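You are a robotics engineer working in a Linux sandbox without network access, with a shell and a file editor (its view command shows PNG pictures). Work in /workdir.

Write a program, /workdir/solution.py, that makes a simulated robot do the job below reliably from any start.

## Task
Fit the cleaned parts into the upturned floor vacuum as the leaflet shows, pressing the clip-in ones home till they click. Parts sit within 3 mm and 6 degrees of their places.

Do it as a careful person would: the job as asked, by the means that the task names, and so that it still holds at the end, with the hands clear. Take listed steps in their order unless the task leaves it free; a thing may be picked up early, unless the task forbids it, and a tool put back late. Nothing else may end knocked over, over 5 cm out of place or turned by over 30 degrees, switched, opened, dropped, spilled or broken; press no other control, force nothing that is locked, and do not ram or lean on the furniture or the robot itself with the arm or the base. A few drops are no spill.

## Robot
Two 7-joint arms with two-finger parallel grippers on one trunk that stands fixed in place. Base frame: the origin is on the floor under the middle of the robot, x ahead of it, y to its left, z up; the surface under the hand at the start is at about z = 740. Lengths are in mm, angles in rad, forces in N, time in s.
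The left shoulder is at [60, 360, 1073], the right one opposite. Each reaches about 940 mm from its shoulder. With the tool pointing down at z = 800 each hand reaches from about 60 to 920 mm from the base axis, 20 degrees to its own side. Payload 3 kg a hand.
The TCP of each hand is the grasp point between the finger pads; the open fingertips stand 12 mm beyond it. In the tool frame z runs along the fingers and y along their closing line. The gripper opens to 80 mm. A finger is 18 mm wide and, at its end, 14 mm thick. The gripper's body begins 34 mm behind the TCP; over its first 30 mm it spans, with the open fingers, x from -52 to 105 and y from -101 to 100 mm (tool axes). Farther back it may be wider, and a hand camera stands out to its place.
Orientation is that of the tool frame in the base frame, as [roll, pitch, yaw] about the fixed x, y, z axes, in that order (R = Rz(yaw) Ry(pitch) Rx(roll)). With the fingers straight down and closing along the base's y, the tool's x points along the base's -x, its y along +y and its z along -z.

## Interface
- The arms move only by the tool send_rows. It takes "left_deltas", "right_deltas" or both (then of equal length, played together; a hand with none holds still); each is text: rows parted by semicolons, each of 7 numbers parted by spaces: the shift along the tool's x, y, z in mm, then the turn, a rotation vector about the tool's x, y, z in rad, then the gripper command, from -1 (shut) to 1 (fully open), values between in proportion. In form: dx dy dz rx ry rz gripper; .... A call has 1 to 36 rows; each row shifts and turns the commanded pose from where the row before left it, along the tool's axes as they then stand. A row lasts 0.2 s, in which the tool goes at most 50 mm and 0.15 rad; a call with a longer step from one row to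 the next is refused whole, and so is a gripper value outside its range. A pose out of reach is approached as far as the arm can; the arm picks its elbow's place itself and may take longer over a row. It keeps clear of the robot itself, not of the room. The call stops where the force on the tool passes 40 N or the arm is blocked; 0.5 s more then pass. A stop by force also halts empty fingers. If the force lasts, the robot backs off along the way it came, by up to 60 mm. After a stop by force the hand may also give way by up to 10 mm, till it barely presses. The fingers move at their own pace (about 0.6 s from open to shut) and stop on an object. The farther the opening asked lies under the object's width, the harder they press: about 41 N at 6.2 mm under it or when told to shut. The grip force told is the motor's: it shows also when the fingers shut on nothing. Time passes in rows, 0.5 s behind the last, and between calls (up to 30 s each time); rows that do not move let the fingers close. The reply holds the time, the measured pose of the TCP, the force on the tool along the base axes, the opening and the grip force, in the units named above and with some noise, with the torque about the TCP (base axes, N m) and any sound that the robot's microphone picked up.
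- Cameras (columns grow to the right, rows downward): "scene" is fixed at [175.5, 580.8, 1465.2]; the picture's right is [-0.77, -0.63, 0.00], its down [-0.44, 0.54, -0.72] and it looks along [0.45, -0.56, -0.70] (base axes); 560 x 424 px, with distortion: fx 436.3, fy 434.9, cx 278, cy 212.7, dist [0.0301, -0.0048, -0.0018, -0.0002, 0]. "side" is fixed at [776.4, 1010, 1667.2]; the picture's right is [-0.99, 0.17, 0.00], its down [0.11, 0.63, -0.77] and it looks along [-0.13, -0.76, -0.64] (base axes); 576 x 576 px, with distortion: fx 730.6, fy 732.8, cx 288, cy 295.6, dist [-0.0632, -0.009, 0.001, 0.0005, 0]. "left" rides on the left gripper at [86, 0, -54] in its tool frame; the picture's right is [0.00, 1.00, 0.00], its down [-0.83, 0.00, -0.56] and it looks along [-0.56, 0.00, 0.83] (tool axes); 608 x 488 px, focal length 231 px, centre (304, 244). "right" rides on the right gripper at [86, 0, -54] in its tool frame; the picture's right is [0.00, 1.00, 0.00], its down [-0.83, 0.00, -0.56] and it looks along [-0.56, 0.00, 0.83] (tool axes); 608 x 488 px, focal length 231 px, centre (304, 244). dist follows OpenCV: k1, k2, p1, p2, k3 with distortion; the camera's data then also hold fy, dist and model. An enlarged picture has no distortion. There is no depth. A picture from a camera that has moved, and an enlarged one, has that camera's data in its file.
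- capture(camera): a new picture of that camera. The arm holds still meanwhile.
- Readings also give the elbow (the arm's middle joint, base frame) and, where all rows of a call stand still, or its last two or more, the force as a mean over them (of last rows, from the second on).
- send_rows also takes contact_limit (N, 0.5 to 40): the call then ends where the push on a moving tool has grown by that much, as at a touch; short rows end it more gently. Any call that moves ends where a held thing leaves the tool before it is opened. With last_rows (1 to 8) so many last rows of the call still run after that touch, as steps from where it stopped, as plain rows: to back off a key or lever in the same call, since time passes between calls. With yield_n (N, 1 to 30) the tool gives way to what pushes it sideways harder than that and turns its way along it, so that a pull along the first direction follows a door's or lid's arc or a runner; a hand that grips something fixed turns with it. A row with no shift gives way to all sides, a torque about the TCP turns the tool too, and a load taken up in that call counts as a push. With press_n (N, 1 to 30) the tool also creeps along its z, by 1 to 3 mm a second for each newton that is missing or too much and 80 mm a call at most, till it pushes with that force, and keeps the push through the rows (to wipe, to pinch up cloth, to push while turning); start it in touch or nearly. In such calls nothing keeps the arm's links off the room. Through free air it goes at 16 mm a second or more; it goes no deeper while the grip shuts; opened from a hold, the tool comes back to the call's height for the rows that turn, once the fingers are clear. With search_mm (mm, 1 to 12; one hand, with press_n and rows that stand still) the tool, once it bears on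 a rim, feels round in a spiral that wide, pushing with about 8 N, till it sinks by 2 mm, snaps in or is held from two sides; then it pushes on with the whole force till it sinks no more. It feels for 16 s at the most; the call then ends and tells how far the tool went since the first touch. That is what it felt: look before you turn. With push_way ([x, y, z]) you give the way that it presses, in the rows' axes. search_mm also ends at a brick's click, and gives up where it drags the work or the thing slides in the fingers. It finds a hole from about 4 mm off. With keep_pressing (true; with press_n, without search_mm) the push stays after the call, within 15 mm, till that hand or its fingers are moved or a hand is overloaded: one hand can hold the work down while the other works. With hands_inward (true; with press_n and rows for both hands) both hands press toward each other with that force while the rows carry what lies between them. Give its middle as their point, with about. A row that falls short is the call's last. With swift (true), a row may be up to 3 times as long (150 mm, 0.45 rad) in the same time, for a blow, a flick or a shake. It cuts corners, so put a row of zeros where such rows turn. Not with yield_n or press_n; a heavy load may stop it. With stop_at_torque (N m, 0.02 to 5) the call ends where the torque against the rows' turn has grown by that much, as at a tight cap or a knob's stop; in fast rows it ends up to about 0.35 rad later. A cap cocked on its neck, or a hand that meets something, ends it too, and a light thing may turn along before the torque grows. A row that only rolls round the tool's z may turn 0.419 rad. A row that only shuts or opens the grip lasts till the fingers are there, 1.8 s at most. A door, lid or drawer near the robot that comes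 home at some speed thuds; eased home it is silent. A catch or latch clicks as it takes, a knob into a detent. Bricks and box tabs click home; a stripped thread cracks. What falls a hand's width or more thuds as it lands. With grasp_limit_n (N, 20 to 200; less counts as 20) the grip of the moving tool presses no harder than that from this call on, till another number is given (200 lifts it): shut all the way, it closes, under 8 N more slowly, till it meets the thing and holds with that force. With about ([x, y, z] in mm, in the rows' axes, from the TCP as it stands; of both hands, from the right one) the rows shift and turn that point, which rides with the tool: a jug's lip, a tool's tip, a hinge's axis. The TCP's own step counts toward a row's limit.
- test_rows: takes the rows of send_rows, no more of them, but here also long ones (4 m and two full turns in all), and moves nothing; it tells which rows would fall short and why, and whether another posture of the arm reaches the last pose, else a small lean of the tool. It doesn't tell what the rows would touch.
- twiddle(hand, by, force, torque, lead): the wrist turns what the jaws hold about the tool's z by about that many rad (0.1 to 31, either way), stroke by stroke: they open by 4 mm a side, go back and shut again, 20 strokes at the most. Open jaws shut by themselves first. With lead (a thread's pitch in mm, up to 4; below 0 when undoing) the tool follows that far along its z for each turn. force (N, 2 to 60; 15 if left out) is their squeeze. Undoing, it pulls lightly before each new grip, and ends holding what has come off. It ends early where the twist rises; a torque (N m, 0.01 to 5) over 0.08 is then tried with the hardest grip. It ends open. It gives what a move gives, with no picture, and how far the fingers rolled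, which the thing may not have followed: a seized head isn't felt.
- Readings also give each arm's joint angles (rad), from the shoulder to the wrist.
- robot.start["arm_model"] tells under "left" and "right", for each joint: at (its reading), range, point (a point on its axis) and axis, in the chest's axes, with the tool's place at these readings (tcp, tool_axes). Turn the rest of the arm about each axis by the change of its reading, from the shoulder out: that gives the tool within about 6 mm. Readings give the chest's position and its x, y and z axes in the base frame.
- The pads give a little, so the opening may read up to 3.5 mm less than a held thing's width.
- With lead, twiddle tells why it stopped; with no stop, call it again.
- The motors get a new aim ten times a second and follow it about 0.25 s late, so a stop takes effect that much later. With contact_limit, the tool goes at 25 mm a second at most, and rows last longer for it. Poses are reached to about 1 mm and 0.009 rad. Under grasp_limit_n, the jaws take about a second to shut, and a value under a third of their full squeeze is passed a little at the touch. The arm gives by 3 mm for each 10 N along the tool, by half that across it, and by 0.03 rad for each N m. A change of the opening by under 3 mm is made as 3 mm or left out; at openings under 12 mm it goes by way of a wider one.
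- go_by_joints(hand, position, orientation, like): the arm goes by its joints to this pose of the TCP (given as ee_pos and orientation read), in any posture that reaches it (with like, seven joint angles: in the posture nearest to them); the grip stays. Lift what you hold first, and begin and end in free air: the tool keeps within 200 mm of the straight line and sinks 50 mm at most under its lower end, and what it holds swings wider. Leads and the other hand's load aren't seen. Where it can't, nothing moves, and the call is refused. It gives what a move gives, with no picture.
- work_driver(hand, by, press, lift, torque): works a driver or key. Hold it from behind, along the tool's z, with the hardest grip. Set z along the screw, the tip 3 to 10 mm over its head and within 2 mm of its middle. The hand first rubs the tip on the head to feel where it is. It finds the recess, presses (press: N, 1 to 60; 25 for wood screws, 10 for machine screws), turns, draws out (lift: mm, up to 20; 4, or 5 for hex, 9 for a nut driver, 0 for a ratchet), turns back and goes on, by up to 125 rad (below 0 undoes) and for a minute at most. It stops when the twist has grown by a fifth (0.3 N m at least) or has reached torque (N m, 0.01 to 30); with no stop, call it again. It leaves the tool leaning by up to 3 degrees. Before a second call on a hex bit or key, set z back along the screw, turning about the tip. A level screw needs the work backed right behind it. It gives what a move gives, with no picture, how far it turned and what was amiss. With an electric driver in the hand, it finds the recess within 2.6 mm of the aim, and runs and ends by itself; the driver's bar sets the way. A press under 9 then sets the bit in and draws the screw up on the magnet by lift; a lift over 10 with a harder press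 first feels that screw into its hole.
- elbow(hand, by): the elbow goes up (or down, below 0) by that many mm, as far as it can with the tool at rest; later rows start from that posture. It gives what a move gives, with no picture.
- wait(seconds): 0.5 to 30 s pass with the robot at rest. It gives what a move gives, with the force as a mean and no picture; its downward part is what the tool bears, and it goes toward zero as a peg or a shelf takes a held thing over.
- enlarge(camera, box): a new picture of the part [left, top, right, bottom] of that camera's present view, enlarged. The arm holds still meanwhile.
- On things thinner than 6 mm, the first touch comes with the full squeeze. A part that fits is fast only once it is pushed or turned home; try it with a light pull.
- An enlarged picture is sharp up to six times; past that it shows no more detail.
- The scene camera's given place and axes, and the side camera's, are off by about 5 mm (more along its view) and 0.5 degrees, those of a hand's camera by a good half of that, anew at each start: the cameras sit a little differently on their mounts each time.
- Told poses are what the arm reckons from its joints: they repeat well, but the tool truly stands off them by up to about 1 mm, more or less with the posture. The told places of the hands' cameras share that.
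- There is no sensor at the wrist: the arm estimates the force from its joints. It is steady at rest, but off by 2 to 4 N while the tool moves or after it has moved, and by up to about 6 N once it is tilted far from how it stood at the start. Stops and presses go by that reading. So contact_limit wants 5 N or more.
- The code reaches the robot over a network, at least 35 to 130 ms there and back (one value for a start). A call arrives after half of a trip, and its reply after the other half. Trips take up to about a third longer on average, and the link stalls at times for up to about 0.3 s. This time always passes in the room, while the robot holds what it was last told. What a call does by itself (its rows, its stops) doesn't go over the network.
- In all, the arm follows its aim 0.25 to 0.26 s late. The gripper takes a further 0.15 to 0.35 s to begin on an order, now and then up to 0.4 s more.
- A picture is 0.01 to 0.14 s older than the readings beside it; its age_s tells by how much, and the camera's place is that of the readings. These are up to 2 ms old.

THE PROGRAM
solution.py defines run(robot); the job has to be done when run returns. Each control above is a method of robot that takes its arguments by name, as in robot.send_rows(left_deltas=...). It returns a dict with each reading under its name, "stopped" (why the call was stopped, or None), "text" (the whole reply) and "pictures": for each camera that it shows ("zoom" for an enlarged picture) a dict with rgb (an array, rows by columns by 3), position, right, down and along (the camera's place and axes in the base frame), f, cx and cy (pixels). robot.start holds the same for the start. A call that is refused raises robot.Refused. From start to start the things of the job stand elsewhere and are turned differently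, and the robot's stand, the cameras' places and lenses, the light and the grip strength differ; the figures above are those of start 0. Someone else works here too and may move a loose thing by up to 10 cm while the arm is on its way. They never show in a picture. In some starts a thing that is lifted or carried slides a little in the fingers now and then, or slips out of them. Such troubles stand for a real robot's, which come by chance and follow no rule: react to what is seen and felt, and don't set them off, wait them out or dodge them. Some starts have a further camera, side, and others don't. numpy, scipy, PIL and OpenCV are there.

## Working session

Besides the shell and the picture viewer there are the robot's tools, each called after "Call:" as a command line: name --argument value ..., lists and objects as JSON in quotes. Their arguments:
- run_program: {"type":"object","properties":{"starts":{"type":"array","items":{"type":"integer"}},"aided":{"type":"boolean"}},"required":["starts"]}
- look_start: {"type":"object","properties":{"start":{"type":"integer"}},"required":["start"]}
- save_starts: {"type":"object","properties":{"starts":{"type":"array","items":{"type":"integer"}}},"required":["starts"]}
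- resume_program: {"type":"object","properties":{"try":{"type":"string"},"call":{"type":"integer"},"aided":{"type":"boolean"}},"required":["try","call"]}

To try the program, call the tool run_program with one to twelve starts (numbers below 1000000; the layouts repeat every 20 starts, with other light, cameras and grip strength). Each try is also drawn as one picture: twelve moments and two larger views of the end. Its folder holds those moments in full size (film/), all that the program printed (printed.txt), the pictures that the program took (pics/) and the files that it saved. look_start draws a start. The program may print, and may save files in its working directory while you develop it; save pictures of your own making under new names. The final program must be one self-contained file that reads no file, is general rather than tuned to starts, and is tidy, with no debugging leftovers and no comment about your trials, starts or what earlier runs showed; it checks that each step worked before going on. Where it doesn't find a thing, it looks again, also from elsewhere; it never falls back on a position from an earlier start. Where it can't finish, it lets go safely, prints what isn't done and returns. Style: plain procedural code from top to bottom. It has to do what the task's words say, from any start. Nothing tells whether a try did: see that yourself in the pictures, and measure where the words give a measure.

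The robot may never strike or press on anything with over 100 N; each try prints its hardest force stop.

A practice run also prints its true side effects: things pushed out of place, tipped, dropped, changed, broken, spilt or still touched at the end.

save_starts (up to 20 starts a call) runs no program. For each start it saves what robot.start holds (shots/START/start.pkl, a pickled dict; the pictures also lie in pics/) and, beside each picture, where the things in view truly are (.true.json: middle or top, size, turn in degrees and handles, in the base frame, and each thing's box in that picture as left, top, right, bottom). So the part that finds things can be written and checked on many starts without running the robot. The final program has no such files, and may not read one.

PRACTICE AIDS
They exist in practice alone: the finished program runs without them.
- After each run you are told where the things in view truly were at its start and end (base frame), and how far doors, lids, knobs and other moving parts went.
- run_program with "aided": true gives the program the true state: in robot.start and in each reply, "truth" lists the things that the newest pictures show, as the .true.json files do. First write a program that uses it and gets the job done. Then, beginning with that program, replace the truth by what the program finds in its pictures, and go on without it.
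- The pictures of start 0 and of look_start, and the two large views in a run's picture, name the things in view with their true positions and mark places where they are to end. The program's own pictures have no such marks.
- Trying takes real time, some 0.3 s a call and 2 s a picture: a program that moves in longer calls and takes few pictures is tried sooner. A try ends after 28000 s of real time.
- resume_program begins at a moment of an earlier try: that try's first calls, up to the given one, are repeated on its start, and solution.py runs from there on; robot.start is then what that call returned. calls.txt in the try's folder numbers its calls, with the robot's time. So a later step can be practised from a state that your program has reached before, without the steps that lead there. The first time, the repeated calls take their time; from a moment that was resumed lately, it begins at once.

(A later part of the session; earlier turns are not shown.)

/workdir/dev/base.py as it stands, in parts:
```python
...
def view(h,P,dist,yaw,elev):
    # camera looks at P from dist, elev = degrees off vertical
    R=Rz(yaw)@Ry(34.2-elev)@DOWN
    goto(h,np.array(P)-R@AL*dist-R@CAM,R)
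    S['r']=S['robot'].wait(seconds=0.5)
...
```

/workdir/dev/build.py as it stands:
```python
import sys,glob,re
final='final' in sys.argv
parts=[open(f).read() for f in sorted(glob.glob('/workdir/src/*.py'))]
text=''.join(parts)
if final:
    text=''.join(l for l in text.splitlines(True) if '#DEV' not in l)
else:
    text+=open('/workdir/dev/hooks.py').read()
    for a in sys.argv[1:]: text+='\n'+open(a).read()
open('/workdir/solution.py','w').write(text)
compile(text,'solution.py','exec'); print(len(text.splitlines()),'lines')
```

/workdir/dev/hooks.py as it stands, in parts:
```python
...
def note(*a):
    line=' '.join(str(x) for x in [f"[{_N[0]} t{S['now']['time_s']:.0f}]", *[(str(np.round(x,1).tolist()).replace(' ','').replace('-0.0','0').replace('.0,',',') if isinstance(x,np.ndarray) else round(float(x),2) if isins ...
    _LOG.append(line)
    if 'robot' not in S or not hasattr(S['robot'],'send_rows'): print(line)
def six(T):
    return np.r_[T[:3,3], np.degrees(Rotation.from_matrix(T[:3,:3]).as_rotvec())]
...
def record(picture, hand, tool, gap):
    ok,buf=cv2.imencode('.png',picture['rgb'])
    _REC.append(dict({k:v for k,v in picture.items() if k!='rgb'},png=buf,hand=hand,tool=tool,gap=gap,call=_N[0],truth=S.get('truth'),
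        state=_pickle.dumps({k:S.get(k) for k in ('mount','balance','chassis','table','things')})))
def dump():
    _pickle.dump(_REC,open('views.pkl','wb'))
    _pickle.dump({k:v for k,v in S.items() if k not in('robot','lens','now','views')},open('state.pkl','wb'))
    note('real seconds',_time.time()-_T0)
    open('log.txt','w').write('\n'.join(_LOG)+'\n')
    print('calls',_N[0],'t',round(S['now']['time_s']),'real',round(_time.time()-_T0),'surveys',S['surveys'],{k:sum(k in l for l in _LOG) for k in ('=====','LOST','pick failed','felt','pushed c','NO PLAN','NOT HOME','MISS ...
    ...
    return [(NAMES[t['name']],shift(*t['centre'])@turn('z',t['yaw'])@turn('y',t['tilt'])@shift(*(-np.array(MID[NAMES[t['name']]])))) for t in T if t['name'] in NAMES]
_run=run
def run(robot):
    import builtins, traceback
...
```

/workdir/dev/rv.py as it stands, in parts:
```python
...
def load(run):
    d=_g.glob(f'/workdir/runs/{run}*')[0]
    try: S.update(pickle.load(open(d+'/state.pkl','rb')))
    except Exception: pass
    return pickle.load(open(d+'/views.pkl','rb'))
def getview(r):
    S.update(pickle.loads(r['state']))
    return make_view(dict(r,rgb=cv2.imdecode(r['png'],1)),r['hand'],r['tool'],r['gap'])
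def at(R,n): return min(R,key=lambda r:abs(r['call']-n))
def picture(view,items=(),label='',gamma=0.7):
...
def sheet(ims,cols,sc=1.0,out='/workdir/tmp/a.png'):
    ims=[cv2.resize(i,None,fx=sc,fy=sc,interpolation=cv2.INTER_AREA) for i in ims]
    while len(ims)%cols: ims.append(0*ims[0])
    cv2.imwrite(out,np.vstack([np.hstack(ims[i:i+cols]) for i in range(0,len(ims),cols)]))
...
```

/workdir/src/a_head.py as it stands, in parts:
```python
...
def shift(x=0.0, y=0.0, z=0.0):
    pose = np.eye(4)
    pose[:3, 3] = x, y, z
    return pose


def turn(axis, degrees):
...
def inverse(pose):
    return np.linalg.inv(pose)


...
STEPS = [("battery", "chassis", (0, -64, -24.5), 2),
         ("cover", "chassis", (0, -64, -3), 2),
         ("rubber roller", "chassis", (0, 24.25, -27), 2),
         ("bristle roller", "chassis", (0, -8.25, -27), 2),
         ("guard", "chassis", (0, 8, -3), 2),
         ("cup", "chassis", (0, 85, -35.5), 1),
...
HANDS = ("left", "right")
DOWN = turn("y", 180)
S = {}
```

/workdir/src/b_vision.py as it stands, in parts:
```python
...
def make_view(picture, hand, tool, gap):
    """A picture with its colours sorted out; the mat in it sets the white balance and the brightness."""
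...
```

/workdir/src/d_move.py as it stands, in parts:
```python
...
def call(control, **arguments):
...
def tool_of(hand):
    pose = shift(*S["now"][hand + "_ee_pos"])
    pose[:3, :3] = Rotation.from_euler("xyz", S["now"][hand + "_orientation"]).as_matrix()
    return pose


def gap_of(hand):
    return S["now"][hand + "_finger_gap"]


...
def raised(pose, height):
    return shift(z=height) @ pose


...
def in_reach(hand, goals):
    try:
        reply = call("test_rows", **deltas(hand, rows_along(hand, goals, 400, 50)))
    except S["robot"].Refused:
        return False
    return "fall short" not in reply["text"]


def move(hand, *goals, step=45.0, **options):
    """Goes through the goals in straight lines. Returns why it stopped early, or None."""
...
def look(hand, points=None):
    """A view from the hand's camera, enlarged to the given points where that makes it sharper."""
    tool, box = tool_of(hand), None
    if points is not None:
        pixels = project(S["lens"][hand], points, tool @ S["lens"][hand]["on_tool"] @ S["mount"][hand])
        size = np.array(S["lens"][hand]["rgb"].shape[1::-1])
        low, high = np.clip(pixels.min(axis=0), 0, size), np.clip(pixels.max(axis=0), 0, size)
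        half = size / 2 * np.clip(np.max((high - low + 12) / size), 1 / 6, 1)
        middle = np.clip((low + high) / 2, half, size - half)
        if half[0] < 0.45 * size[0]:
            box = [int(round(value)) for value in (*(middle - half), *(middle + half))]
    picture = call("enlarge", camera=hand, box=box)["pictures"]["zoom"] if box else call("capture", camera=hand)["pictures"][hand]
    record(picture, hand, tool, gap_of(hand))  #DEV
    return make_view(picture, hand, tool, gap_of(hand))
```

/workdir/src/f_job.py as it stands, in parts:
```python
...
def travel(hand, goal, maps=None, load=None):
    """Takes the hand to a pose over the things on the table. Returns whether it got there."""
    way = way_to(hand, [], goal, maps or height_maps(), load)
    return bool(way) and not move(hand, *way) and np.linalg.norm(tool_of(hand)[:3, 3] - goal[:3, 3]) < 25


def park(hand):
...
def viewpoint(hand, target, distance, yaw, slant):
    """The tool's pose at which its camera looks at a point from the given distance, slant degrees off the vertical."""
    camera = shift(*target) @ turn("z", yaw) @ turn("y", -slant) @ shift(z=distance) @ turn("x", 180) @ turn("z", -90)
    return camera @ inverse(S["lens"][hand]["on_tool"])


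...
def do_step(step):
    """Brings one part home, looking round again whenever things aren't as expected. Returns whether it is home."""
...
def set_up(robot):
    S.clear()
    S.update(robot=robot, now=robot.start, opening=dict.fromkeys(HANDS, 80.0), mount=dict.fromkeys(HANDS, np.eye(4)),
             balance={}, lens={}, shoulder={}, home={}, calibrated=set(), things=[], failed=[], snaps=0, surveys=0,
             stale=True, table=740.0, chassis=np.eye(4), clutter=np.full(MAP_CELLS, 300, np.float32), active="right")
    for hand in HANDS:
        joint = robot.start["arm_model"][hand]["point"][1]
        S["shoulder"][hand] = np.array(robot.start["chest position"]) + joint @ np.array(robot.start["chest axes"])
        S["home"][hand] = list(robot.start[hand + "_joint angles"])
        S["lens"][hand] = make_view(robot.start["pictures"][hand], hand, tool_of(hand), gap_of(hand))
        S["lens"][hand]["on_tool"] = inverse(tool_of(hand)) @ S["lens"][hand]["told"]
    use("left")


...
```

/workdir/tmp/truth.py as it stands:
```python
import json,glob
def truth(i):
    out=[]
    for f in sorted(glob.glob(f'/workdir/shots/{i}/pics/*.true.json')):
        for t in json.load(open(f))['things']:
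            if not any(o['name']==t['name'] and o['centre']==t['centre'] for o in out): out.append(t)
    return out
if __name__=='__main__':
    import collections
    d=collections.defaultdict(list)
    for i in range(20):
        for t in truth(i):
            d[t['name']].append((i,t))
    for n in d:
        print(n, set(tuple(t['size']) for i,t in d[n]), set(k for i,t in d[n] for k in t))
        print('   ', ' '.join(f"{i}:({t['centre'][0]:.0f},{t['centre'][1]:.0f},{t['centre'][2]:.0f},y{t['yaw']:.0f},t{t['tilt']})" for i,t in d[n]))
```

Call:
run_program --starts '[41,42,58,50]'

```text
start 41: the program ran to its end; ended at 261 s after 188 calls; force stops 0; side effects: none; picture: runs/012_start41/film.png
truly, at the start (base frame, mm): floor vacuum chassis middle [522.0, 166.0, 773.0], turned -91.0 degrees; bristle roller middle [315.0, 171.0, 754.0], turned -97.0 degrees; rubber roller middle [362.0, 347.0, 754.0], turned -169.0 degrees; battery pack middle [539.0, -31.0, 750.0], turned -87.0 degrees; dust cup middle [371.0, -77.0, 762.0], turned -91.0 degrees; pleated filter middle [305.0, -166.0, 757.0], turned 174.0 degrees; brush guard middle [478.0, 440.0, 746.0], turned 178.0 degrees; wheel unit middle [631.0, 422.0, 755.0], turned -67.0 degrees; wheel unit middle [337.0, 438.0, 755.0], turned -30.0 degrees; battery cover middle [543.0, -215.0, 747.0], turned -95.0 degrees; ball caster middle [292.0, -81.0, 752.0], turned 113.0 degrees; corner brush middle [632.0, -32.0, 748.0], turned -62.0 degrees; corner brush middle [719.0, -188.0, 748.0], turned 123.0 degrees; dust cup lid middle [463.0, -61.0, 746.0], turned -96.0 degrees; caster stand middle [449.0, -205.0, 749.0], turned -90.0 degrees; red label bottle middle [529.0, -350.0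, 800.0], turned -90.0 degrees
truly, at the end (base frame, mm): floor vacuum chassis middle [522.0, 166.0, 773.0], turned -91.0 degrees; bristle roller middle [514.0, 166.0, 792.0], turned -91.0 degrees; rubber roller middle [546.0, 166.0, 785.0], turned 89.0 degrees; battery pack middle [458.0, 168.0, 784.0], turned -91.0 degrees; dust cup middle [371.0, -77.0, 762.0], turned -91.0 degrees; pleated filter middle [305.0, -166.0, 757.0], turned 174.0 degrees; brush guard middle [478.0, 440.0, 746.0], turned 178.0 degrees; wheel unit middle [631.0, 422.0, 755.0], turned -67.0 degrees; wheel unit middle [337.0, 438.0, 755.0], turned -30.0 degrees; battery cover middle [458.0, 167.0, 802.0], turned -91.0 degrees; ball caster middle [292.0, -81.0, 752.0], turned 113.0 degrees; corner brush middle [632.0, -32.0, 748.0], turned -62.0 degrees; corner brush middle [719.0, -188.0, 748.0], turned 123.0 degrees; dust cup lid middle [463.0, -61.0, 746.0], turned -96.0 degrees; green label bottle middle [444.0, -430.0, 800.0], turned -90.0 degrees; dip tube middle [608.0, -595.0, 811.0], turned -90.0 degrees
Not fitted: bristle roller, guard, cup, filter, lid, wheel, wheel, caster, brush, brush
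calls 188 t 261 real 218 surveys 1 {'=====': 4, 'felt': 1, 'NOT HOME': 1}

start 42: the program ran to its end; ended at 501 s after 336 calls; force stops 0; side effects: none; picture: runs/012_start42/film.png
truly, at the start (base frame, mm): floor vacuum chassis middle [555.0, 117.0, 773.0], turned -89.0 degrees; bristle roller middle [337.0, 111.0, 754.0], turned -101.0 degrees; rubber roller middle [407.0, 364.0, 754.0], turned -97.0 degrees; battery pack middle [459.0, -319.0, 751.0], turned -173.0 degrees; dust cup middle [424.0, -135.0, 762.0], turned -90.0 degrees; pleated filter middle [520.0, -193.0, 757.0], turned 104.0 degrees; brush guard middle [550.0, 362.0, 746.0], turned -108.0 degrees; wheel unit middle [655.0, 388.0, 770.0], turned -10.0 degrees; wheel unit middle [711.0, 476.0, 755.0], turned -122.0 degrees; battery cover middle [608.0, -242.0, 747.0], turned -43.0 degrees; ball caster middle [515.0, -117.0, 752.0], turned 88.0 degrees; corner brush middle [356.0, -27.0, 748.0], turned 96.0 degrees; corner brush middle [792.0, -187.0, 748.0], turned -119.0 degrees; dust cup lid middle [345.0, -186.0, 746.0], turned 95.0 degrees; caster stand middle [499.0, -255.0, 749.0], turned -90.0 degrees; trigger head middle [477.0, -395.0, 772.0], turned 0.0 degrees
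truly, at the end (base frame, mm): floor vacuum chassis middle [556.0, 117.0, 773.0], turned -89.0 degrees; bristle roller middle [548.0, 117.0, 785.0], turned -89.0 degrees; rubber roller middle [580.0, 117.0, 785.0], turned -89.0 degrees; battery pack middle [492.0, 115.0, 784.0], turned 91.0 degrees; dust cup middle [641.0, 118.0, 784.0], turned -89.0 degrees; pleated filter middle [641.0, 82.0, 783.0], turned -89.0 degrees; brush guard middle [564.0, 117.0, 801.0], turned 91.0 degrees; wheel unit middle [655.0, 388.0, 770.0], turned -10.0 degrees; wheel unit middle [711.0, 476.0, 755.0], turned -122.0 degrees; battery cover middle [492.0, 116.0, 802.0], turned -89.0 degrees; ball caster middle [515.0, -117.0, 752.0], turned 88.0 degrees; corner brush middle [356.0, -27.0, 748.0], turned 96.0 degrees; corner brush middle [792.0, -187.0, 748.0], turned -119.0 degrees; dust cup lid middle [641.0, 118.0, 812.0], turned 91.0 degrees; green label bottle middle [494.0, -480.0, 800.0], turned -90.0 degrees; trigger head middle [477.0, -395.0, 772.0], turned 0.0 degrees
Not fitted: lid, wheel, wheel, caster, brush, brush
calls 336 t 501 real 425 surveys 1 {'=====': 8, 'felt': 2, 'NOT HOME': 1}

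start 58: the program ran to its end; ended at 200 s after 135 calls; force stops 3, the hardest at 46 N; side effects: none; picture: runs/012_start58/film.png
truly, at the start (base frame, mm): floor vacuum chassis middle [589.0, 140.0, 773.0], turned -90.0 degrees; bristle roller middle [407.0, 375.0, 754.0], turned -94.0 degrees; rubber roller middle [494.0, 391.0, 754.0], turned -103.0 degrees; battery pack middle [627.0, -274.0, 751.0], turned 131.0 degrees; dust cup middle [408.0, -38.0, 762.0], turned -88.0 degrees; pleated filter middle [528.0, -138.0, 757.0], turned -27.0 degrees; brush guard middle [623.0, 385.0, 746.0], turned -95.0 degrees; wheel unit middle [737.0, 458.0, 755.0], turned 103.0 degrees; wheel unit middle [759.0, 156.0, 755.0], turned -2.0 degrees; battery cover middle [630.0, -167.0, 747.0], turned 5.0 degrees; ball caster middle [479.0, -44.0, 752.0], turned -175.0 degrees; corner brush middle [715.0, -73.0, 748.0], turned -79.0 degrees; corner brush middle [861.0, -170.0, 748.0], turned 138.0 degrees; dust cup lid middle [447.0, -218.0, 746.0], turned 97.0 degrees; red label bottle middle [629.0, -350.0, 800.0], turned -90.0 degrees; trigger head middle [527.0, -345.0, 772.0], turned 0.0 degrees
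truly, at the end (base frame, mm): floor vacuum chassis middle [589.0, 140.0, 773.0], turned -90.0 degrees; bristle roller middle [407.0, 375.0, 754.0], turned -94.0 degrees; rubber roller middle [494.0, 391.0, 754.0], turned -103.0 degrees; battery pack middle [525.0, 140.0, 784.0], turned -91.0 degrees; dust cup middle [408.0, -38.0, 762.0], turned -88.0 degrees; pleated filter middle [528.0, -138.0, 757.0], turned -27.0 degrees; brush guard middle [623.0, 385.0, 746.0], turned -95.0 degrees; wheel unit middle [737.0, 458.0, 755.0], turned 103.0 degrees; wheel unit middle [759.0, 156.0, 755.0], turned -2.0 degrees; battery cover middle [526.0, 138.0, 804.0], turned -90.0 degrees; ball caster middle [479.0, -44.0, 752.0], turned -175.0 degrees; corner brush middle [715.0, -73.0, 748.0], turned -79.0 degrees; corner brush middle [861.0, -170.0, 748.0], turned 138.0 degrees; dust cup lid middle [447.0, -218.0, 746.0], turned 97.0 degrees; green label bottle middle [544.0, -430.0, 800.0], turned -90.0 degrees
Not fitted: cover, rubber roller, bristle roller, guard, cup, filter, lid, wheel, wheel, caster, brush, brush
calls 135 t 200 real 173 surveys 1 {'=====': 2, 'pushed c': 2, 'NOT HOME': 1}

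start 50: the program ran to its end; ended at 125 s after 118 calls; force stops 0; side effects: none; picture: runs/012_start50/film.png
truly, at the start (base frame, mm): floor vacuum chassis middle [489.0, -10.0, 773.0], turned -90.0 degrees; bristle roller middle [337.0, 341.0, 754.0], turned -37.0 degrees; rubber roller middle [443.0, 238.0, 754.0], turned -94.0 degrees; battery pack middle [661.0, -89.0, 750.0], turned 84.0 degrees; dust cup middle [364.0, -235.0, 762.0], turned -71.0 degrees; pleated filter middle [307.0, -118.0, 757.0], turned 130.0 degrees; brush guard middle [538.0, 261.0, 746.0], turned -83.0 degrees; wheel unit middle [681.0, 357.0, 755.0], turned 110.0 degrees; wheel unit middle [648.0, 228.0, 755.0], turned -173.0 degrees; battery cover middle [567.0, -301.0, 747.0], turned -93.0 degrees; ball caster middle [342.0, -388.0, 752.0], turned 33.0 degrees; corner brush middle [571.0, -199.0, 748.0], turned 5.0 degrees; corner brush middle [659.0, -316.0, 748.0], turned -106.0 degrees; dust cup lid middle [455.0, -234.0, 746.0], turned -87.0 degrees; red label bottle middle [529.0, -500.0, 800.0], turned -90.0 degrees; trigger head middle [427.0, -495.0, 772.0], turned 0.0 degrees
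truly, at the end (base frame, mm): floor vacuum chassis middle [489.0, -10.0, 773.0], turned -90.0 degrees; bristle roller middle [337.0, 341.0, 754.0], turned -37.0 degrees; rubber roller middle [443.0, 238.0, 754.0], turned -94.0 degrees; battery pack middle [661.0, -89.0, 750.0], turned 84.0 degrees; dust cup middle [364.0, -235.0, 762.0], turned -71.0 degrees; pleated filter middle [307.0, -118.0, 757.0], turned 130.0 degrees; brush guard middle [538.0, 261.0, 746.0], turned -83.0 degrees; wheel unit middle [681.0, 357.0, 755.0], turned 110.0 degrees; wheel unit middle [648.0, 228.0, 755.0], turned -173.0 degrees; battery cover middle [567.0, -301.0, 747.0], turned -93.0 degrees; ball caster middle [342.0, -388.0, 752.0], turned 33.0 degrees; corner brush middle [571.0, -199.0, 748.0], turned 5.0 degrees; corner brush middle [659.0, -316.0, 748.0], turned -106.0 degrees; dust cup lid middle [455.0, -234.0, 746.0], turned -87.0 degrees; green label bottle middle [444.0, -580.0, 800.0], turned -90.0 degrees; trigger head middle [427.0, -495.0, 772.0], turned 0.0 degrees
Not fitted: battery, cover, rubber roller, bristle roller, guard, cup, filter, lid, wheel, wheel, caster, brush, brush
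calls 118 t 125 real 87 surveys 3 {'NO PLAN': 3}
```

```bash
cd /workdir; for s in 41 58 50; do echo "--- $s"; cut -c1-260 runs/012_start$s/log.txt; done
```

```text
--- 41
[40 t40] chassis found 0.9 [(np.float32(-0.223), 0.66), (np.float32(-0.093), 0.21)]
[52 t58] calibrated right 4 [-2.3,-0.2,-0.2,0,0,-0.3,-0.1,-1.4,-0.7,0.1,-0.2,0.1] 0.93 [521.3,167.4,798.6,0.1,0,-91.2]
[66 t81] calibrated left 4 [1.1,0.9,-1.1,0,-0.1,0.3,0.5,-0.1,0.9,-0.2,0.1,0.0] 0.93 [522.2,166.3,797.5,0,-0.1,-90.9]
[66 t81] leaflet 699.01 -61.73 356.23 -0.5
[66 t81] survey [522.2,166.3,797.5,0,-0.1,-90.9] cover:0.84@543,-215 wheel:0.81@620,450 wheel:0.80@311,453 lid:0.63@464,-61 cup:0.54@372,-76 rubber roller:0.50@362,346 bristle roller:0.48@316,171 guard:0.44@478,440 brush:0.41@628,-25 battery:0.40@540,-31 filte
[70 t110] ===== battery right [0,0,23,0,0,0.0] [458.2,167.3,773.0] True 3.75
[74 t118] last look battery [-1.8,1.2,0.0] 0.54 0.61
[80 t125] gripped battery 29.6 [0.4,0.1,-0.8,0,0,0.1] pushed [0.3] 0.52 bias [-0.3,0.3,0.5,-0.1,-3.1,0] 0.33
[84 t130] held battery [2,0.5,-3.1,-0.2,3.3,0.2] 0.33 0.63 apart 6.13
[85 t130] chassis [-0.7,-1.4,0.9,0,0.1,-0.3] 0.88
[88 t134]     {'contact_limit': 8} stopped in row 2 (right hand): TOUCH {} p [457.9,168.1,814.0] F [0.4,-1.9,0.6] gap 29.6
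[88 t134] down battery short 17.39 [0.5,-1.8,19.3] enough 20.39
[96 t144] pressed battery 10 [0.4,0.8,0.4] 0
[99 t146] ===== cover right [1.8,0,18.9,0,15,0.0] [456.8,168.4,795.4] True 2.26
[103 t151] last look cover [-1.3,0.6,0.0] 0.19 0.78
[109 t158] gripped cover 10.9 [0.2,0.2,-0.1,0,0.3,-0.1] pushed [0.2] 0.59 bias [0.9,0.5,-1.3,-0.4,-1.1,0.1] 0.28
[113 t164] held cover [0.4,0.4,-0.5,-0.2,0.6,0.0] 0.96 0.96 apart 1.29
[114 t164] chassis [0,0,0.3,0,0,0.0] 0.89
[117 t168] down cover short 0 [0.9,0,0.4] enough 2.2
[125 t179] pressed cover 12 [0.1,0.7,1.1] 0
[126 t181]     {'press_n': 20}  {'heard': 'snap'} p [456.8,168.9,821.8] F [-1.6,-6.6,19.7] gap 0.0
[126 t181] pressed cover 20 [0,0.5,0.1] 1
[129 t182] ===== rubber roller right [-18,0,21.5,0,0,180.0] [545,166.5,771.7] True 6.28
[133 t189] last look rubber roller [-0.9,1.3,0.0] 0.52 0.85
[139 t196] gripped rubber roller 24.1 [-0.1,-0.2,-0.1,-0.3,0,-0.1] pushed [-0.1] 0.46 bias [0,-0.1,-6.8,0,-3.3,0.2] 0.65
[143 t203] held rubber roller [0.3,0.7,-2,0,-1.2,0.3] 0.75 0.72 apart 3.23
[144 t203] chassis [0.1,0,-0.2,-0.1,0,0.1] 0.8
[147 t206] down rubber roller short 20.71 [-0.5,-0.1,20.9] enough 23
[155 t217] pressed rubber roller 10 [0.5,1.1,0.4] 0
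[158 t218] ===== bristle roller right [-69.5,0,32,0,0,0.0] [512.5,167.1,771.6] True 12.11
[162 t223] last look bristle roller [-1.3,2,0.0] 0.26 0.63
[168 t230] gripped bristle roller 27.2 [0,0.2,-0.1,-0.2,0.2,0] pushed [1.0] 0.68 bias [-0.8,0,-0.2,0,2,0.1] 0.46
[172 t235] held bristle roller [-0.3,0.1,0.3,-0.1,-0.6,-0.1] 0.23 0.25 apart 1.54
[173 t235] chassis [-0.1,-0.3,0.3,0,0,0.0] 0.89
[176 t239]     {'contact_limit': 8} stopped in row 1 (right hand): TOUCH {} p [511.6,96.7,826.4] F [-0.8,-1.5,2.5] gap 27.2
[176 t239] down bristle roller short 8.65 [0.8,0.1,22.0] enough 11.65
[177 t243]     {'press_n': 9, 'search_mm': 4, 'push_way': [np.float64(-0.011999712002073592), np.float64(-0.0035923871939080015), np.float64(0.999921547755681)]} stopped in row 8 (right hand): it sank and bears again, or is held from two sides {'the right tool
[177 t243] felt bristle roller [1.5,2.1,8.1]
[184 t252]     {'contact_limit': 8} stopped in row 2 (right hand): TOUCH {} p [512.1,168,818.0] F [-0.7,-1.2,1.5] gap 0.0
[184 t252] high touch bristle roller [-0.1,0.7,7.8]
[185 t254] pressed bristle roller 10 [-0.3,1.2,7.6] 0
[186 t255] NOT HOME bristle roller
[188 t261] real seconds 217.75
--- 58
[40 t40] chassis found 0.92 [(np.float32(-0.229), 0.63), (np.float32(-0.095), 0.21)]
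[52 t59] calibrated right 4 [-1.8,2.1,3,0.1,0.1,0.4,-1,-1.3,3.4,0.3,0.6,-0.2] 0.98 [591.2,140.4,799.2,0.1,-0.1,-89.6]
[66 t81] calibrated left 4 [0.1,-2,-1.4,0,0,-0.6,2.6,0.5,-1.4,-0.1,-0.1,0.2] 0.97 [589.2,140.3,797.8,0.2,0,-90.3]
[71 t114] closer brush [870.2,-175.4,739.8] 0.9
[71 t114] leaflet 800.28 -71.14 344.87 0.5
[71 t114] survey [589.2,140.3,797.8,0.2,0,-90.3] lid:0.73@449,-218 wheel:0.68@746,429 bristle roller:0.58@407,376 cup:0.52@408,-37 rubber roller:0.48@494,392 cover:0.48@632,-166 battery:0.44@630,-274 caster:0.43@498,-39 wheel:0.41@730,157 guard:0.40@624,386 br
[73 t114] ===== battery right [0,-3.5,25.9,23.5,23.5,-87.8] [525.3,140.6,773.2] True 9.28
[77 t122] last look battery [0.4,0.1,0.0] 0.61 0.56
[83 t130] gripped battery 71.4 [-0.1,-0.3,0.2,-0.1,-0.1,0.1] pushed [0.5] 0.58 bias [1.4,0,-1.3,0.1,2.6,0] 0.41
[87 t137] held battery [0.9,-0.1,1.6,-0.1,2.8,0.1] 0.03 0.69 apart 3.21
[88 t137] chassis [-0.8,1.3,1.4,0,-0.2,0.6] 0.99
[91 t141] down battery short 14.16 [-1.2,-0.1,13.5] enough 17.16
[99 t153] pressed battery 10 [0.3,0.7,-0.4] 0
[102 t154] ===== cover right [0,0,17,0,0,180.0] [526.5,140.7,796.0] True 0.13
[106 t159] last look cover [-1.1,0,0.0] 0.11 0.6
[112 t166] gripped cover 11.0 [0,0.3,-0.4,0.1,0.3,0.1] pushed [0.5] 0.81 bias [1.1,-0.3,-1.1,0.2,2.3,-0.2] 0.78
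[116 t173] held cover [-3.1,-0.1,2.1,0,-1.8,-0.1] 0.31 0.28 apart 4.97
[117 t173] chassis [0.3,1,0,0,0.1,0.0] 0.91
[120 t176] down cover short 0 [0.8,0.3,0.7] enough 2.2
[128 t187] pressed cover 12 [0.6,1.6,1.1] 0
[129 t189] pressed cover 20 [0.7,1.6,1.0] 0
[130 t190]     {'press_n': 30} stopped in row 3 (right hand): the force on the tool passed its limit at 40 N (the readings are from after the stop) {'stops so far': '1, the hardest at 40 N'} p [528.9,143.3,823.2] F [0.3,0.8,2.5] gap 0.8
[130 t190] pressed cover 30 [1.4,2.9,1.2] 0
[131 t192]     {} stopped in row 9 (right hand): the force on the tool passed its limit at 46 N (the readings are from after the stop) {'stops so far': '2, the hardest at 46 N'} p [530.1,143.7,823.0] F [1.1,0.9,3.2] gap 0.0
[131 t192] pushed cover 3 [2.6,3.3,1.0] 0
[132 t193]     {} stopped in row 2 (right hand): the force on the tool passed its limit at 40 N (the readings are from after the stop) {'stops so far': '3, the hardest at 46 N'} p [530.3,143.9,823.0] F [1.3,1.7,2.8] gap 0.0
[132 t193] pushed cover 8 [2.8,3.5,1.0] 0
[133 t194]     {}  {'stops so far': '3, the hardest at 46 N'} p [527.9,140.3,881.9] F [1.9,1.9,0.6] gap 0.0
[133 t194] NOT HOME cover
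[135 t200]     {}  {'stops so far': '3, the hardest at 46 N'} p [330.4,-560.7,1121.9] F [1,0,-0.3] gap 0.0
[135 t200] real seconds 172.69
--- 50
[40 t42] chassis found 0.92 [(np.float32(-0.198), 0.36), (np.float32(-0.099), 0.19)]
[40 t42] NO PLAN battery
[78 t81] chassis found 0.91 [(np.float32(-0.203), 0.32), (np.float32(-0.098), 0.21)]
[78 t81] NO PLAN battery
[116 t120] chassis found 0.92 [(np.float32(-0.203), 0.37), (np.float32(-0.094), 0.19)]
[116 t120] NO PLAN battery
[118 t125] real seconds 86.65
```

```bash
cd /workdir && cut -c1-230 runs/012_start42/log.txt
```

```text
[40 t42] chassis found 0.91 [(np.float32(-0.209), 0.57), (np.float32(-0.093), 0.24)]
[52 t59] calibrated right 4 [0.3,0,-6.9,0,-0.1,0.1,-2.3,1.7,0.3,0.2,0,-0.3] 0.93 [554.8,116.9,797.8,0,-0.1,-89.0]
[66 t81] calibrated left 4 [0.4,1.2,-0.5,0,0,-0.1,-1.4,-0.5,6.4,0.1,0.2,0.1] 0.9 [556,116.5,797.3,0,-0.1,-89.1]
[71 t111] closer battery [458.6,-318.8,739.3] 0.82
[74 t114] closer brush [796,-179.4,739.3] 0.88
[74 t114] leaflet 744.23 -107.07 302.31 5.5
[74 t114] survey [556,116.5,797.3,0,-0.1,-89.1] cover:0.79@608,-242 lid:0.79@345,-186 wheel:0.76@741,484 rubber roller:0.65@408,364 caster:0.60@513,-135 wheel:0.53@656,387 filter:0.52@520,-194 cup:0.52@424,-134 bristle roller:0.47
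[78 t122] ===== battery left [0,1.8,24.9,-11.8,-11.8,-89.4] [492,115.4,772.7] True 9.81
[82 t130] last look battery [0.3,-0.5,0.0] 0.07 0.93
[88 t138] gripped battery 71.5 [0.1,-1.1,0.3,0.2,-0.1,0.1] pushed [0.7] 0.71 bias [0.8,0.1,-0.7,-0.1,-0.8,0.0] 0.69
[92 t144] held battery [0.1,-0.1,-0.2,0.1,0,0] 1.0 1.0 apart 0.35
[93 t144] chassis [-0.2,-0.7,-0.3,0,0,0.0] 0.87
[96 t149]     {'contact_limit': 8} stopped in row 2 (left hand): TOUCH {} p [493.8,115.2,812.4] F [-1,2,1.4] gap 71.5
[96 t149] down battery short 15.22 [0,-0.4,15.4] enough 18.22
[104 t160] pressed battery 10 [0.9,0.1,1.6] 0
[109 t168] ===== cover right [0,0,17,0,0,0.0] [491.3,115.6,793.9] True 1.14
[113 t177] last look cover [-0.3,0.4,0.0] 0.1 0.68
[119 t185] gripped cover 11.2 [-0.3,0.2,0.4,0,0,-0.3] pushed [-0.4] 0.58 bias [1.1,0,-1.5,-0.1,-0.8,0.1] 0.93
[123 t190] held cover [0,0.2,0.2,-0.1,0.5,0.0] 0.69 0.69 apart 0.66
[124 t190] chassis [-0.2,-0.3,0.4,-0.1,0,0.2] 0.86
[127 t194]     {'contact_limit': 8} stopped in row 2 (right hand): TOUCH {} p [491,117.1,812.3] F [1.6,0.1,3.4] gap 11.2
[127 t194] down cover short 0 [0.1,0.7,1.3] enough 2.2
[135 t205] pressed cover 12 [0.1,1.2,1.7] 0
[136 t207] pressed cover 20 [0.1,1.2,1.6] 0
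[137 t209]     {'press_n': 30}  {'heard': 'snap'} p [490.8,116.4,821.0] F [-7.8,-8.4,31.2] gap 0.0
[137 t209] pressed cover 30 [-0.2,0.7,0.5] 1
[140 t210] ===== rubber roller right [-1.8,0,23.4,0,-15,0.0] [579.2,117.3,770.5] True 5.58
[144 t216] last look rubber roller [-1.4,0.2,0.0] 0.23 0.71
[150 t223] gripped rubber roller 24.4 [0.2,0.3,0.7,0,-0.2,0.1] pushed [0.4] 0.67 bias [0.3,0.3,-0.6,0.1,0.2,0.2] 0.71
[154 t229] held rubber roller [0.5,0,-0.1,0,0,-0.3] 0.32 0.2 apart 0.67
[155 t229] chassis [-0.1,0.2,0.1,-0.1,0,0] 0.81
[158 t232] down rubber roller short 19.5 [-0.4,-0.4,18.9] enough 22.5
[166 t245] pressed rubber roller 10 [0.7,0,0.7] 0
[169 t246] ===== bristle roller right [69.5,0,32,0,0,0.0] [546.9,116.8,770.5] True 10.95
[173 t250] last look bristle roller [-1.2,0.1,0.0] 0.4 0.41
[179 t258] gripped bristle roller 27.2 [0,-0.2,-0.3,0.3,0.2,0.4] pushed [0.6] 0.69 bias [0.2,0.1,-0.3,-0.1,0.7,0] 0.47
[183 t263] held bristle roller [0.7,0,0,0,-0.8,-0.1] 0.43 0.45 apart 1.97
[184 t263] chassis [0.2,0,0.1,0,0.1,0.0] 0.87
[187 t267] down bristle roller short 8.8 [0.1,0,8.8] enough 11.8
[195 t279] pressed bristle roller 10 [-0.2,-0.3,0.6] 0
[200 t286] ===== guard left [1.8,36,17.9,0,15,0.0] [563.2,117,794.6] True 2.47
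[204 t294] last look guard [-1.4,-0.2,0.0] 0.02 0.86
[210 t301] gripped guard 9.1 [0,0,-0.3,-0.1,0.1,0.1] pushed [0.6] 0.97 bias [0.1,-0.1,0.1,0.2,-0.1,0] 0.8
[214 t310] held guard [0.4,0.3,0.2,-0.2,0,-0.1] 0.82 0.82 apart 0.72
[215 t310] chassis [0.1,1,-0.2,0,0,-0.2] 0.89
[218 t314] down guard short 0.02 [0,-0.5,1.0] enough 2.2
[226 t324] pressed guard 12 [0.9,-0.6,2.1] 0
[227 t326] pressed guard 20 [1,-0.7,2.0] 0
[228 t328]     {'press_n': 30}  {'heard': 'snap'} p [564.8,116.5,819.4] F [-8.8,6.2,29.6] gap 58.2
[228 t328] pressed guard 30 [0.5,-0.4,1.1] 1
[231 t330] ===== cup left [13.6,0,42,0,0,-90.0] [641.2,118.1,761.7] True 5.37
[235 t336] last look cup [0.6,-1.5,0.0] 0.83 0.55
[241 t344] gripped cup 2.5 [0.4,-0.2,0,-0.1,-0.2,-0.1] pushed [0] 0.94 bias [0,0,0,0,-0.1,0] 0.59
[245 t349] held cup [-0.1,0,0.4,-0.1,0.3,0] 1.0 1.0 apart 0.65
[246 t349] chassis [0,-0.5,0,0,0,0] 0.53
[249 t354] down cup short 6.94 [-0.8,-0.2,6.7] enough 9.94
[257 t369] pressed cup 10 [0.1,0.3,0.5] 0
[260 t370] ===== filter left [0,0,37,0,0,90.0] [641.2,82.4,764.1] True 3.54
[264 t376] last look filter [0.2,0.6,0.0] 0.17 0.56
[270 t384] gripped filter 38.2 [0,0.4,-0.4,0.2,0.3,0.4] pushed [-0.1] 0.87 bias [0.8,0.2,-0.5,-0.1,-0.2,0.1] 1.0
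[274 t392] held filter [-0.4,-0.1,-0.2,0.1,0.1,0] 0.42 0.42 apart 0.52
[275 t392] chassis [-0.2,-0.1,0.1,0.1,0,0.0] 0.88
[278 t397] down filter short 17.23 [0.9,-0.2,16.9] enough 20.23
[286 t409] pressed filter 10 [0.8,-0.1,1.5] 0
[289 t410] ===== lid left [0,0,16.5,0,0,180.0] [640.6,118.4,801.8] True 0.26
[293 t416] last look lid [0.3,0.1,0.0] 0.06 1.0
[299 t424] gripped lid 49.2 [-0.2,0.4,0.2,0.3,0.1,0.4] pushed [-0.5] 0.96 bias [0.2,0.2,-0.5,-0.1,-0.1,-0.2] 1.0
[303 t430] held lid [-0.3,-0.1,0.5,0,-0.2,-0.1] 0.69 0.69 apart 0.83
[304 t430] chassis [0,0.5,0,0,0,-0.1] 0.94
[307 t434]     {'contact_limit': 8} stopped in row 2 (left hand): TOUCH {} p [641.4,117.9,821.3] F [0,2.6,1.0] gap 49.2
[307 t434] down lid short 1.23 [0.3,0.2,3.2] enough 3
[308 t451]     {'press_n': 9, 'search_mm': 4, 'push_way': [np.float64(0.003999989333341868), np.float64(0.0035926171201774173), np.float64(0.9999855464893287)]}  {'the left tool went since the first touch': [0.3, 1.2, -0.1]} p [64
[308 t451] felt lid [0.6,0.9,3.2]
[312 t454] held lid [0.1,-0.2,0.4,0.1,0,0] 0.71 0.71 apart 0.51
[313 t454] chassis [-0.1,-0.2,0,0,0,0] 0.97
[316 t458]     {'contact_limit': 8} stopped in row 2 (left hand): TOUCH {} p [640.7,117.6,821.3] F [0.9,0.8,1.0] gap 49.2
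[316 t458] down lid short 1.25 [-0.2,-0.1,3.2] enough 3
[317 t476]     {'press_n': 9, 'search_mm': 4, 'push_way': [np.float64(0.000999999833333342), np.float64(0.0015926521201604367), np.float64(0.9999982317282154)]}  {'the left tool went since the first touch': [1.4, -0.1, -0.1]} p [6
[317 t476] felt lid [1.7,-0.3,3.1]
[321 t479] held lid [-0.1,0.1,0.1,0,0,0.0] 0.69 0.69 apart 0.18
[322 t479] chassis [0,0,0.1,0,0,0] 0.96
[325 t483] down lid short 1.24 [0.3,-0.1,3.0] enough 3
[333 t494] pressed lid 12 [0.2,-0.3,5.2] 0
[334 t495] NOT HOME lid
[336 t501] real seconds 424.67
```

```bash
cd /workdir && cat > tmp/v.py <<'E'
# usage: v.py run call call ...   -> sheet of recorded pictures
exec(open('/workdir/dev/rv.py').read())
ims=[]
args=sys.argv[1:]
for a in args:
    if '_start' in a: R=load(a); continue
    r=at(R,int(a)); v=getview(r); ims.append(picture(v,label=r['call']))
sheet(ims,3 if len(ims)>4 else 2,0.85 if len(ims)>4 else 1)
E
python3 tmp/v.py 012_start42 293 299 303 304 312 245 012_start41 168 172 173
```

```text
(no output)
```

View /workdir/tmp/a.png

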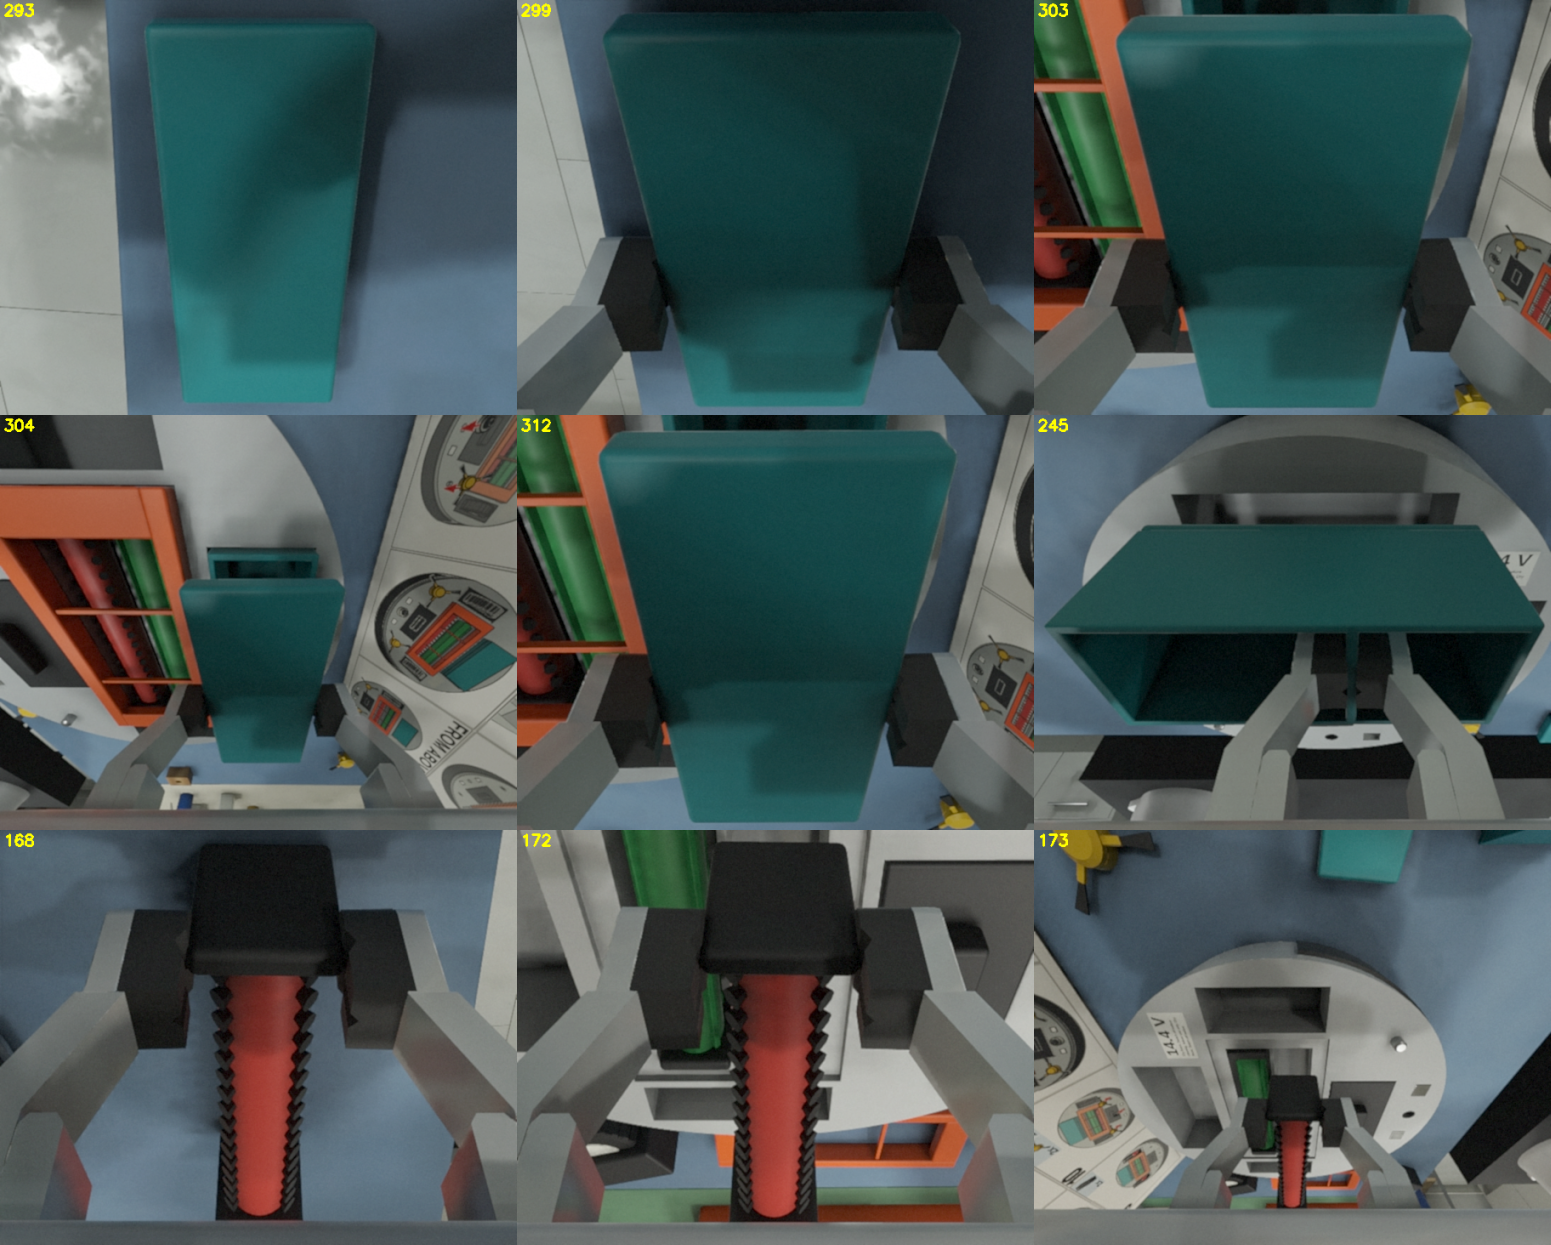

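View /workdir/runs/012_start41/film.png

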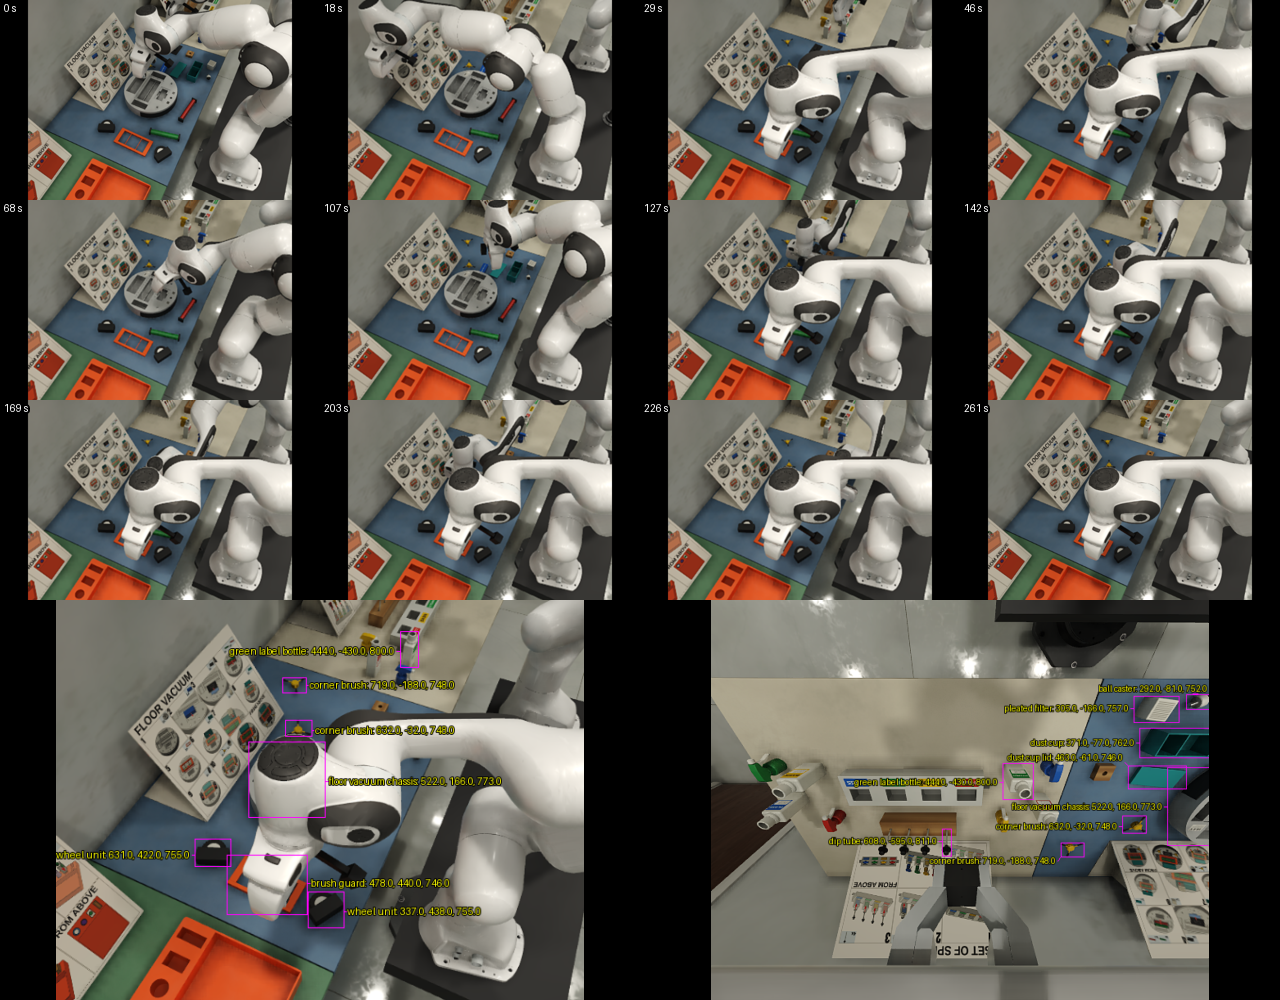

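```bash
cd /workdir && python3 - <<'E'
s=open('src/f_job.py').read()
s=s.replace('''        S["lens"][hand] = make_view(robot.start["pictures"][hand], hand, tool_of(hand), gap_of(hand))
        S["lens"][hand]["on_tool"] = inverse(tool_of(hand)) @ S["lens"][hand]["told"]
''','''        view = make_view(robot.start["pictures"][hand], hand, tool_of(hand), gap_of(hand))
        S["lens"][hand] = {"f": view["f"], "centre": view["centre"], "size": np.array(view["rgb"].shape[1::-1]),
                           "on_tool": inverse(tool_of(hand)) @ view["told"]}
''')
open('src/f_job.py','w').write(s)
s=open('src/d_move.py').read()
s=s.replace('''np.array(S["lens"][hand]["rgb"].shape[1::-1])''','''S["lens"][hand]["size"]''')
open('src/d_move.py','w').write(s)
s=open('dev/hooks.py').read()
s=s.replace("if k not in('robot','lens','now','views')","if k not in('robot','now','views','clear')")
s=s.replace("for k in ('mount','balance','chassis','table','things')","for k in ('mount','balance','chassis','table','things','opening','active')")
s=s.replace("_run=run\n","""def resume(robot, name, n):
    d='/workdir/runs/'+name
    R=_pickle.load(open(d+'/views.pkl','rb')); S.update(_pickle.load(open(d+'/state.pkl','rb')))
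    S.update(robot=robot, now=robot.start, stale=False, failed=[], snaps=0)
    if 'lens' not in S:
        S['lens']={}
        for h in HANDS:
            r=next(r for r in R if r['hand']==h); v=make_view(dict(r,rgb=cv2.imdecode(r['png'],1)),h,r['tool'],80)
            S['lens'][h]={"f": v["f"], "centre": v["centre"], "size": np.array(v["rgb"].shape[1::-1]),"on_tool": inverse(r['tool']) @ v["told"]}
    r=min(R,key=lambda r:abs(r['call']-n)); S.update(_pickle.loads(r['state'])); S['active']=r['hand']; _N[0]=n
    S['opening']={h:(0. if S['now'][h+'_grasp_force']>10 else gap_of(h)) for h in HANDS}
def steps_from(k):
    while k<len(STEPS) and do_step(STEPS[k]): k+=1
    park(S['active']); print('done',k)
_run=run
""")
open('dev/hooks.py','w').write(s)
E
cat > dev/x1.py <<'E'
def _run(robot):
    resume(robot,'012_start42',304)
    h='left'
    g=shift(480,110,1100)@turn('z',-90)@DOWN
    note(travel(h,g)); t=tool_of(h)
    for tgt,az in ((t,90),(t,55)):
        for lift in (1,):
            c=t[:3,3]-[0,0,12]
            p=viewpoint('right',c,210,az,97)
            note(six(p), in_reach('right',[p]))
            move('right',raised(p,0))
            v=look('right',c+np.array([[-70,-70,-20],[70,70,20],[-70,70,0],[70,-70,0]]))
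            r=call('enlarge',camera='right',box=[204,164,404,324]); record(r['pictures']['zoom'],'right',tool_of('right'),0)
E
python3 dev/build.py dev/x1.py
```

```text
1389 lines
```

Call:
resume_program --try "012_start42" --call 304

```text
start 42: the program ran to its end; ended at 442 s after 10 calls; force stops 0; side effects: fv lid is still touched; picture: runs/013_start42/film.png
truly, at the start (base frame, mm): floor vacuum chassis middle [555.0, 117.0, 773.0], turned -89.0 degrees; bristle roller middle [337.0, 111.0, 754.0], turned -101.0 degrees; rubber roller middle [407.0, 364.0, 754.0], turned -97.0 degrees; battery pack middle [459.0, -319.0, 751.0], turned -173.0 degrees; dust cup middle [424.0, -135.0, 762.0], turned -90.0 degrees; pleated filter middle [520.0, -193.0, 757.0], turned 104.0 degrees; brush guard middle [550.0, 362.0, 746.0], turned -108.0 degrees; wheel unit middle [655.0, 388.0, 770.0], turned -10.0 degrees; wheel unit middle [711.0, 476.0, 755.0], turned -122.0 degrees; battery cover middle [608.0, -242.0, 747.0], turned -43.0 degrees; ball caster middle [515.0, -117.0, 752.0], turned 88.0 degrees; corner brush middle [356.0, -27.0, 748.0], turned 96.0 degrees; corner brush middle [792.0, -187.0, 748.0], turned -119.0 degrees; dust cup lid middle [345.0, -186.0, 746.0], turned 95.0 degrees; caster stand middle [499.0, -255.0, 749.0], turned -90.0 degrees; trigger head middle [477.0, -395.0, 772.0], turned 0.0 degrees
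truly, at the end (base frame, mm): floor vacuum chassis middle [556.0, 117.0, 773.0], turned -89.0 degrees; bristle roller middle [548.0, 117.0, 785.0], turned -89.0 degrees; rubber roller middle [580.0, 117.0, 785.0], turned -89.0 degrees; battery pack middle [492.0, 115.0, 784.0], turned 91.0 degrees; dust cup middle [641.0, 118.0, 784.0], turned -89.0 degrees; pleated filter middle [641.0, 82.0, 783.0], turned -89.0 degrees; brush guard middle [564.0, 117.0, 801.0], turned 91.0 degrees; wheel unit middle [655.0, 388.0, 770.0], turned -10.0 degrees; wheel unit middle [711.0, 476.0, 755.0], turned -122.0 degrees; battery cover middle [492.0, 116.0, 802.0], turned -89.0 degrees; ball caster middle [515.0, -117.0, 752.0], turned 88.0 degrees; corner brush middle [356.0, -27.0, 748.0], turned 96.0 degrees; corner brush middle [792.0, -187.0, 748.0], turned -119.0 degrees; dust cup lid middle [479.0, 112.0, 1090.0], turned 90.0 degrees; leaflet middle [823.0, 177.0, 873.0], turned -85.0 degrees
calls 314 t 442 real 267 surveys 1 {}
```

```bash
cd /workdir && cat runs/013_start42/log.txt; python3 tmp/v.py 013_start42 309 310 313 314
```

```text
[306 t434] True
[307 t434] [478.9,-8.9,1114.3,-88.9,88.8,54.2] True
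[311 t439] [410,12.8,1114.3,-55.6,106.7,33.9] True
[314 t442] real seconds 267.02
```

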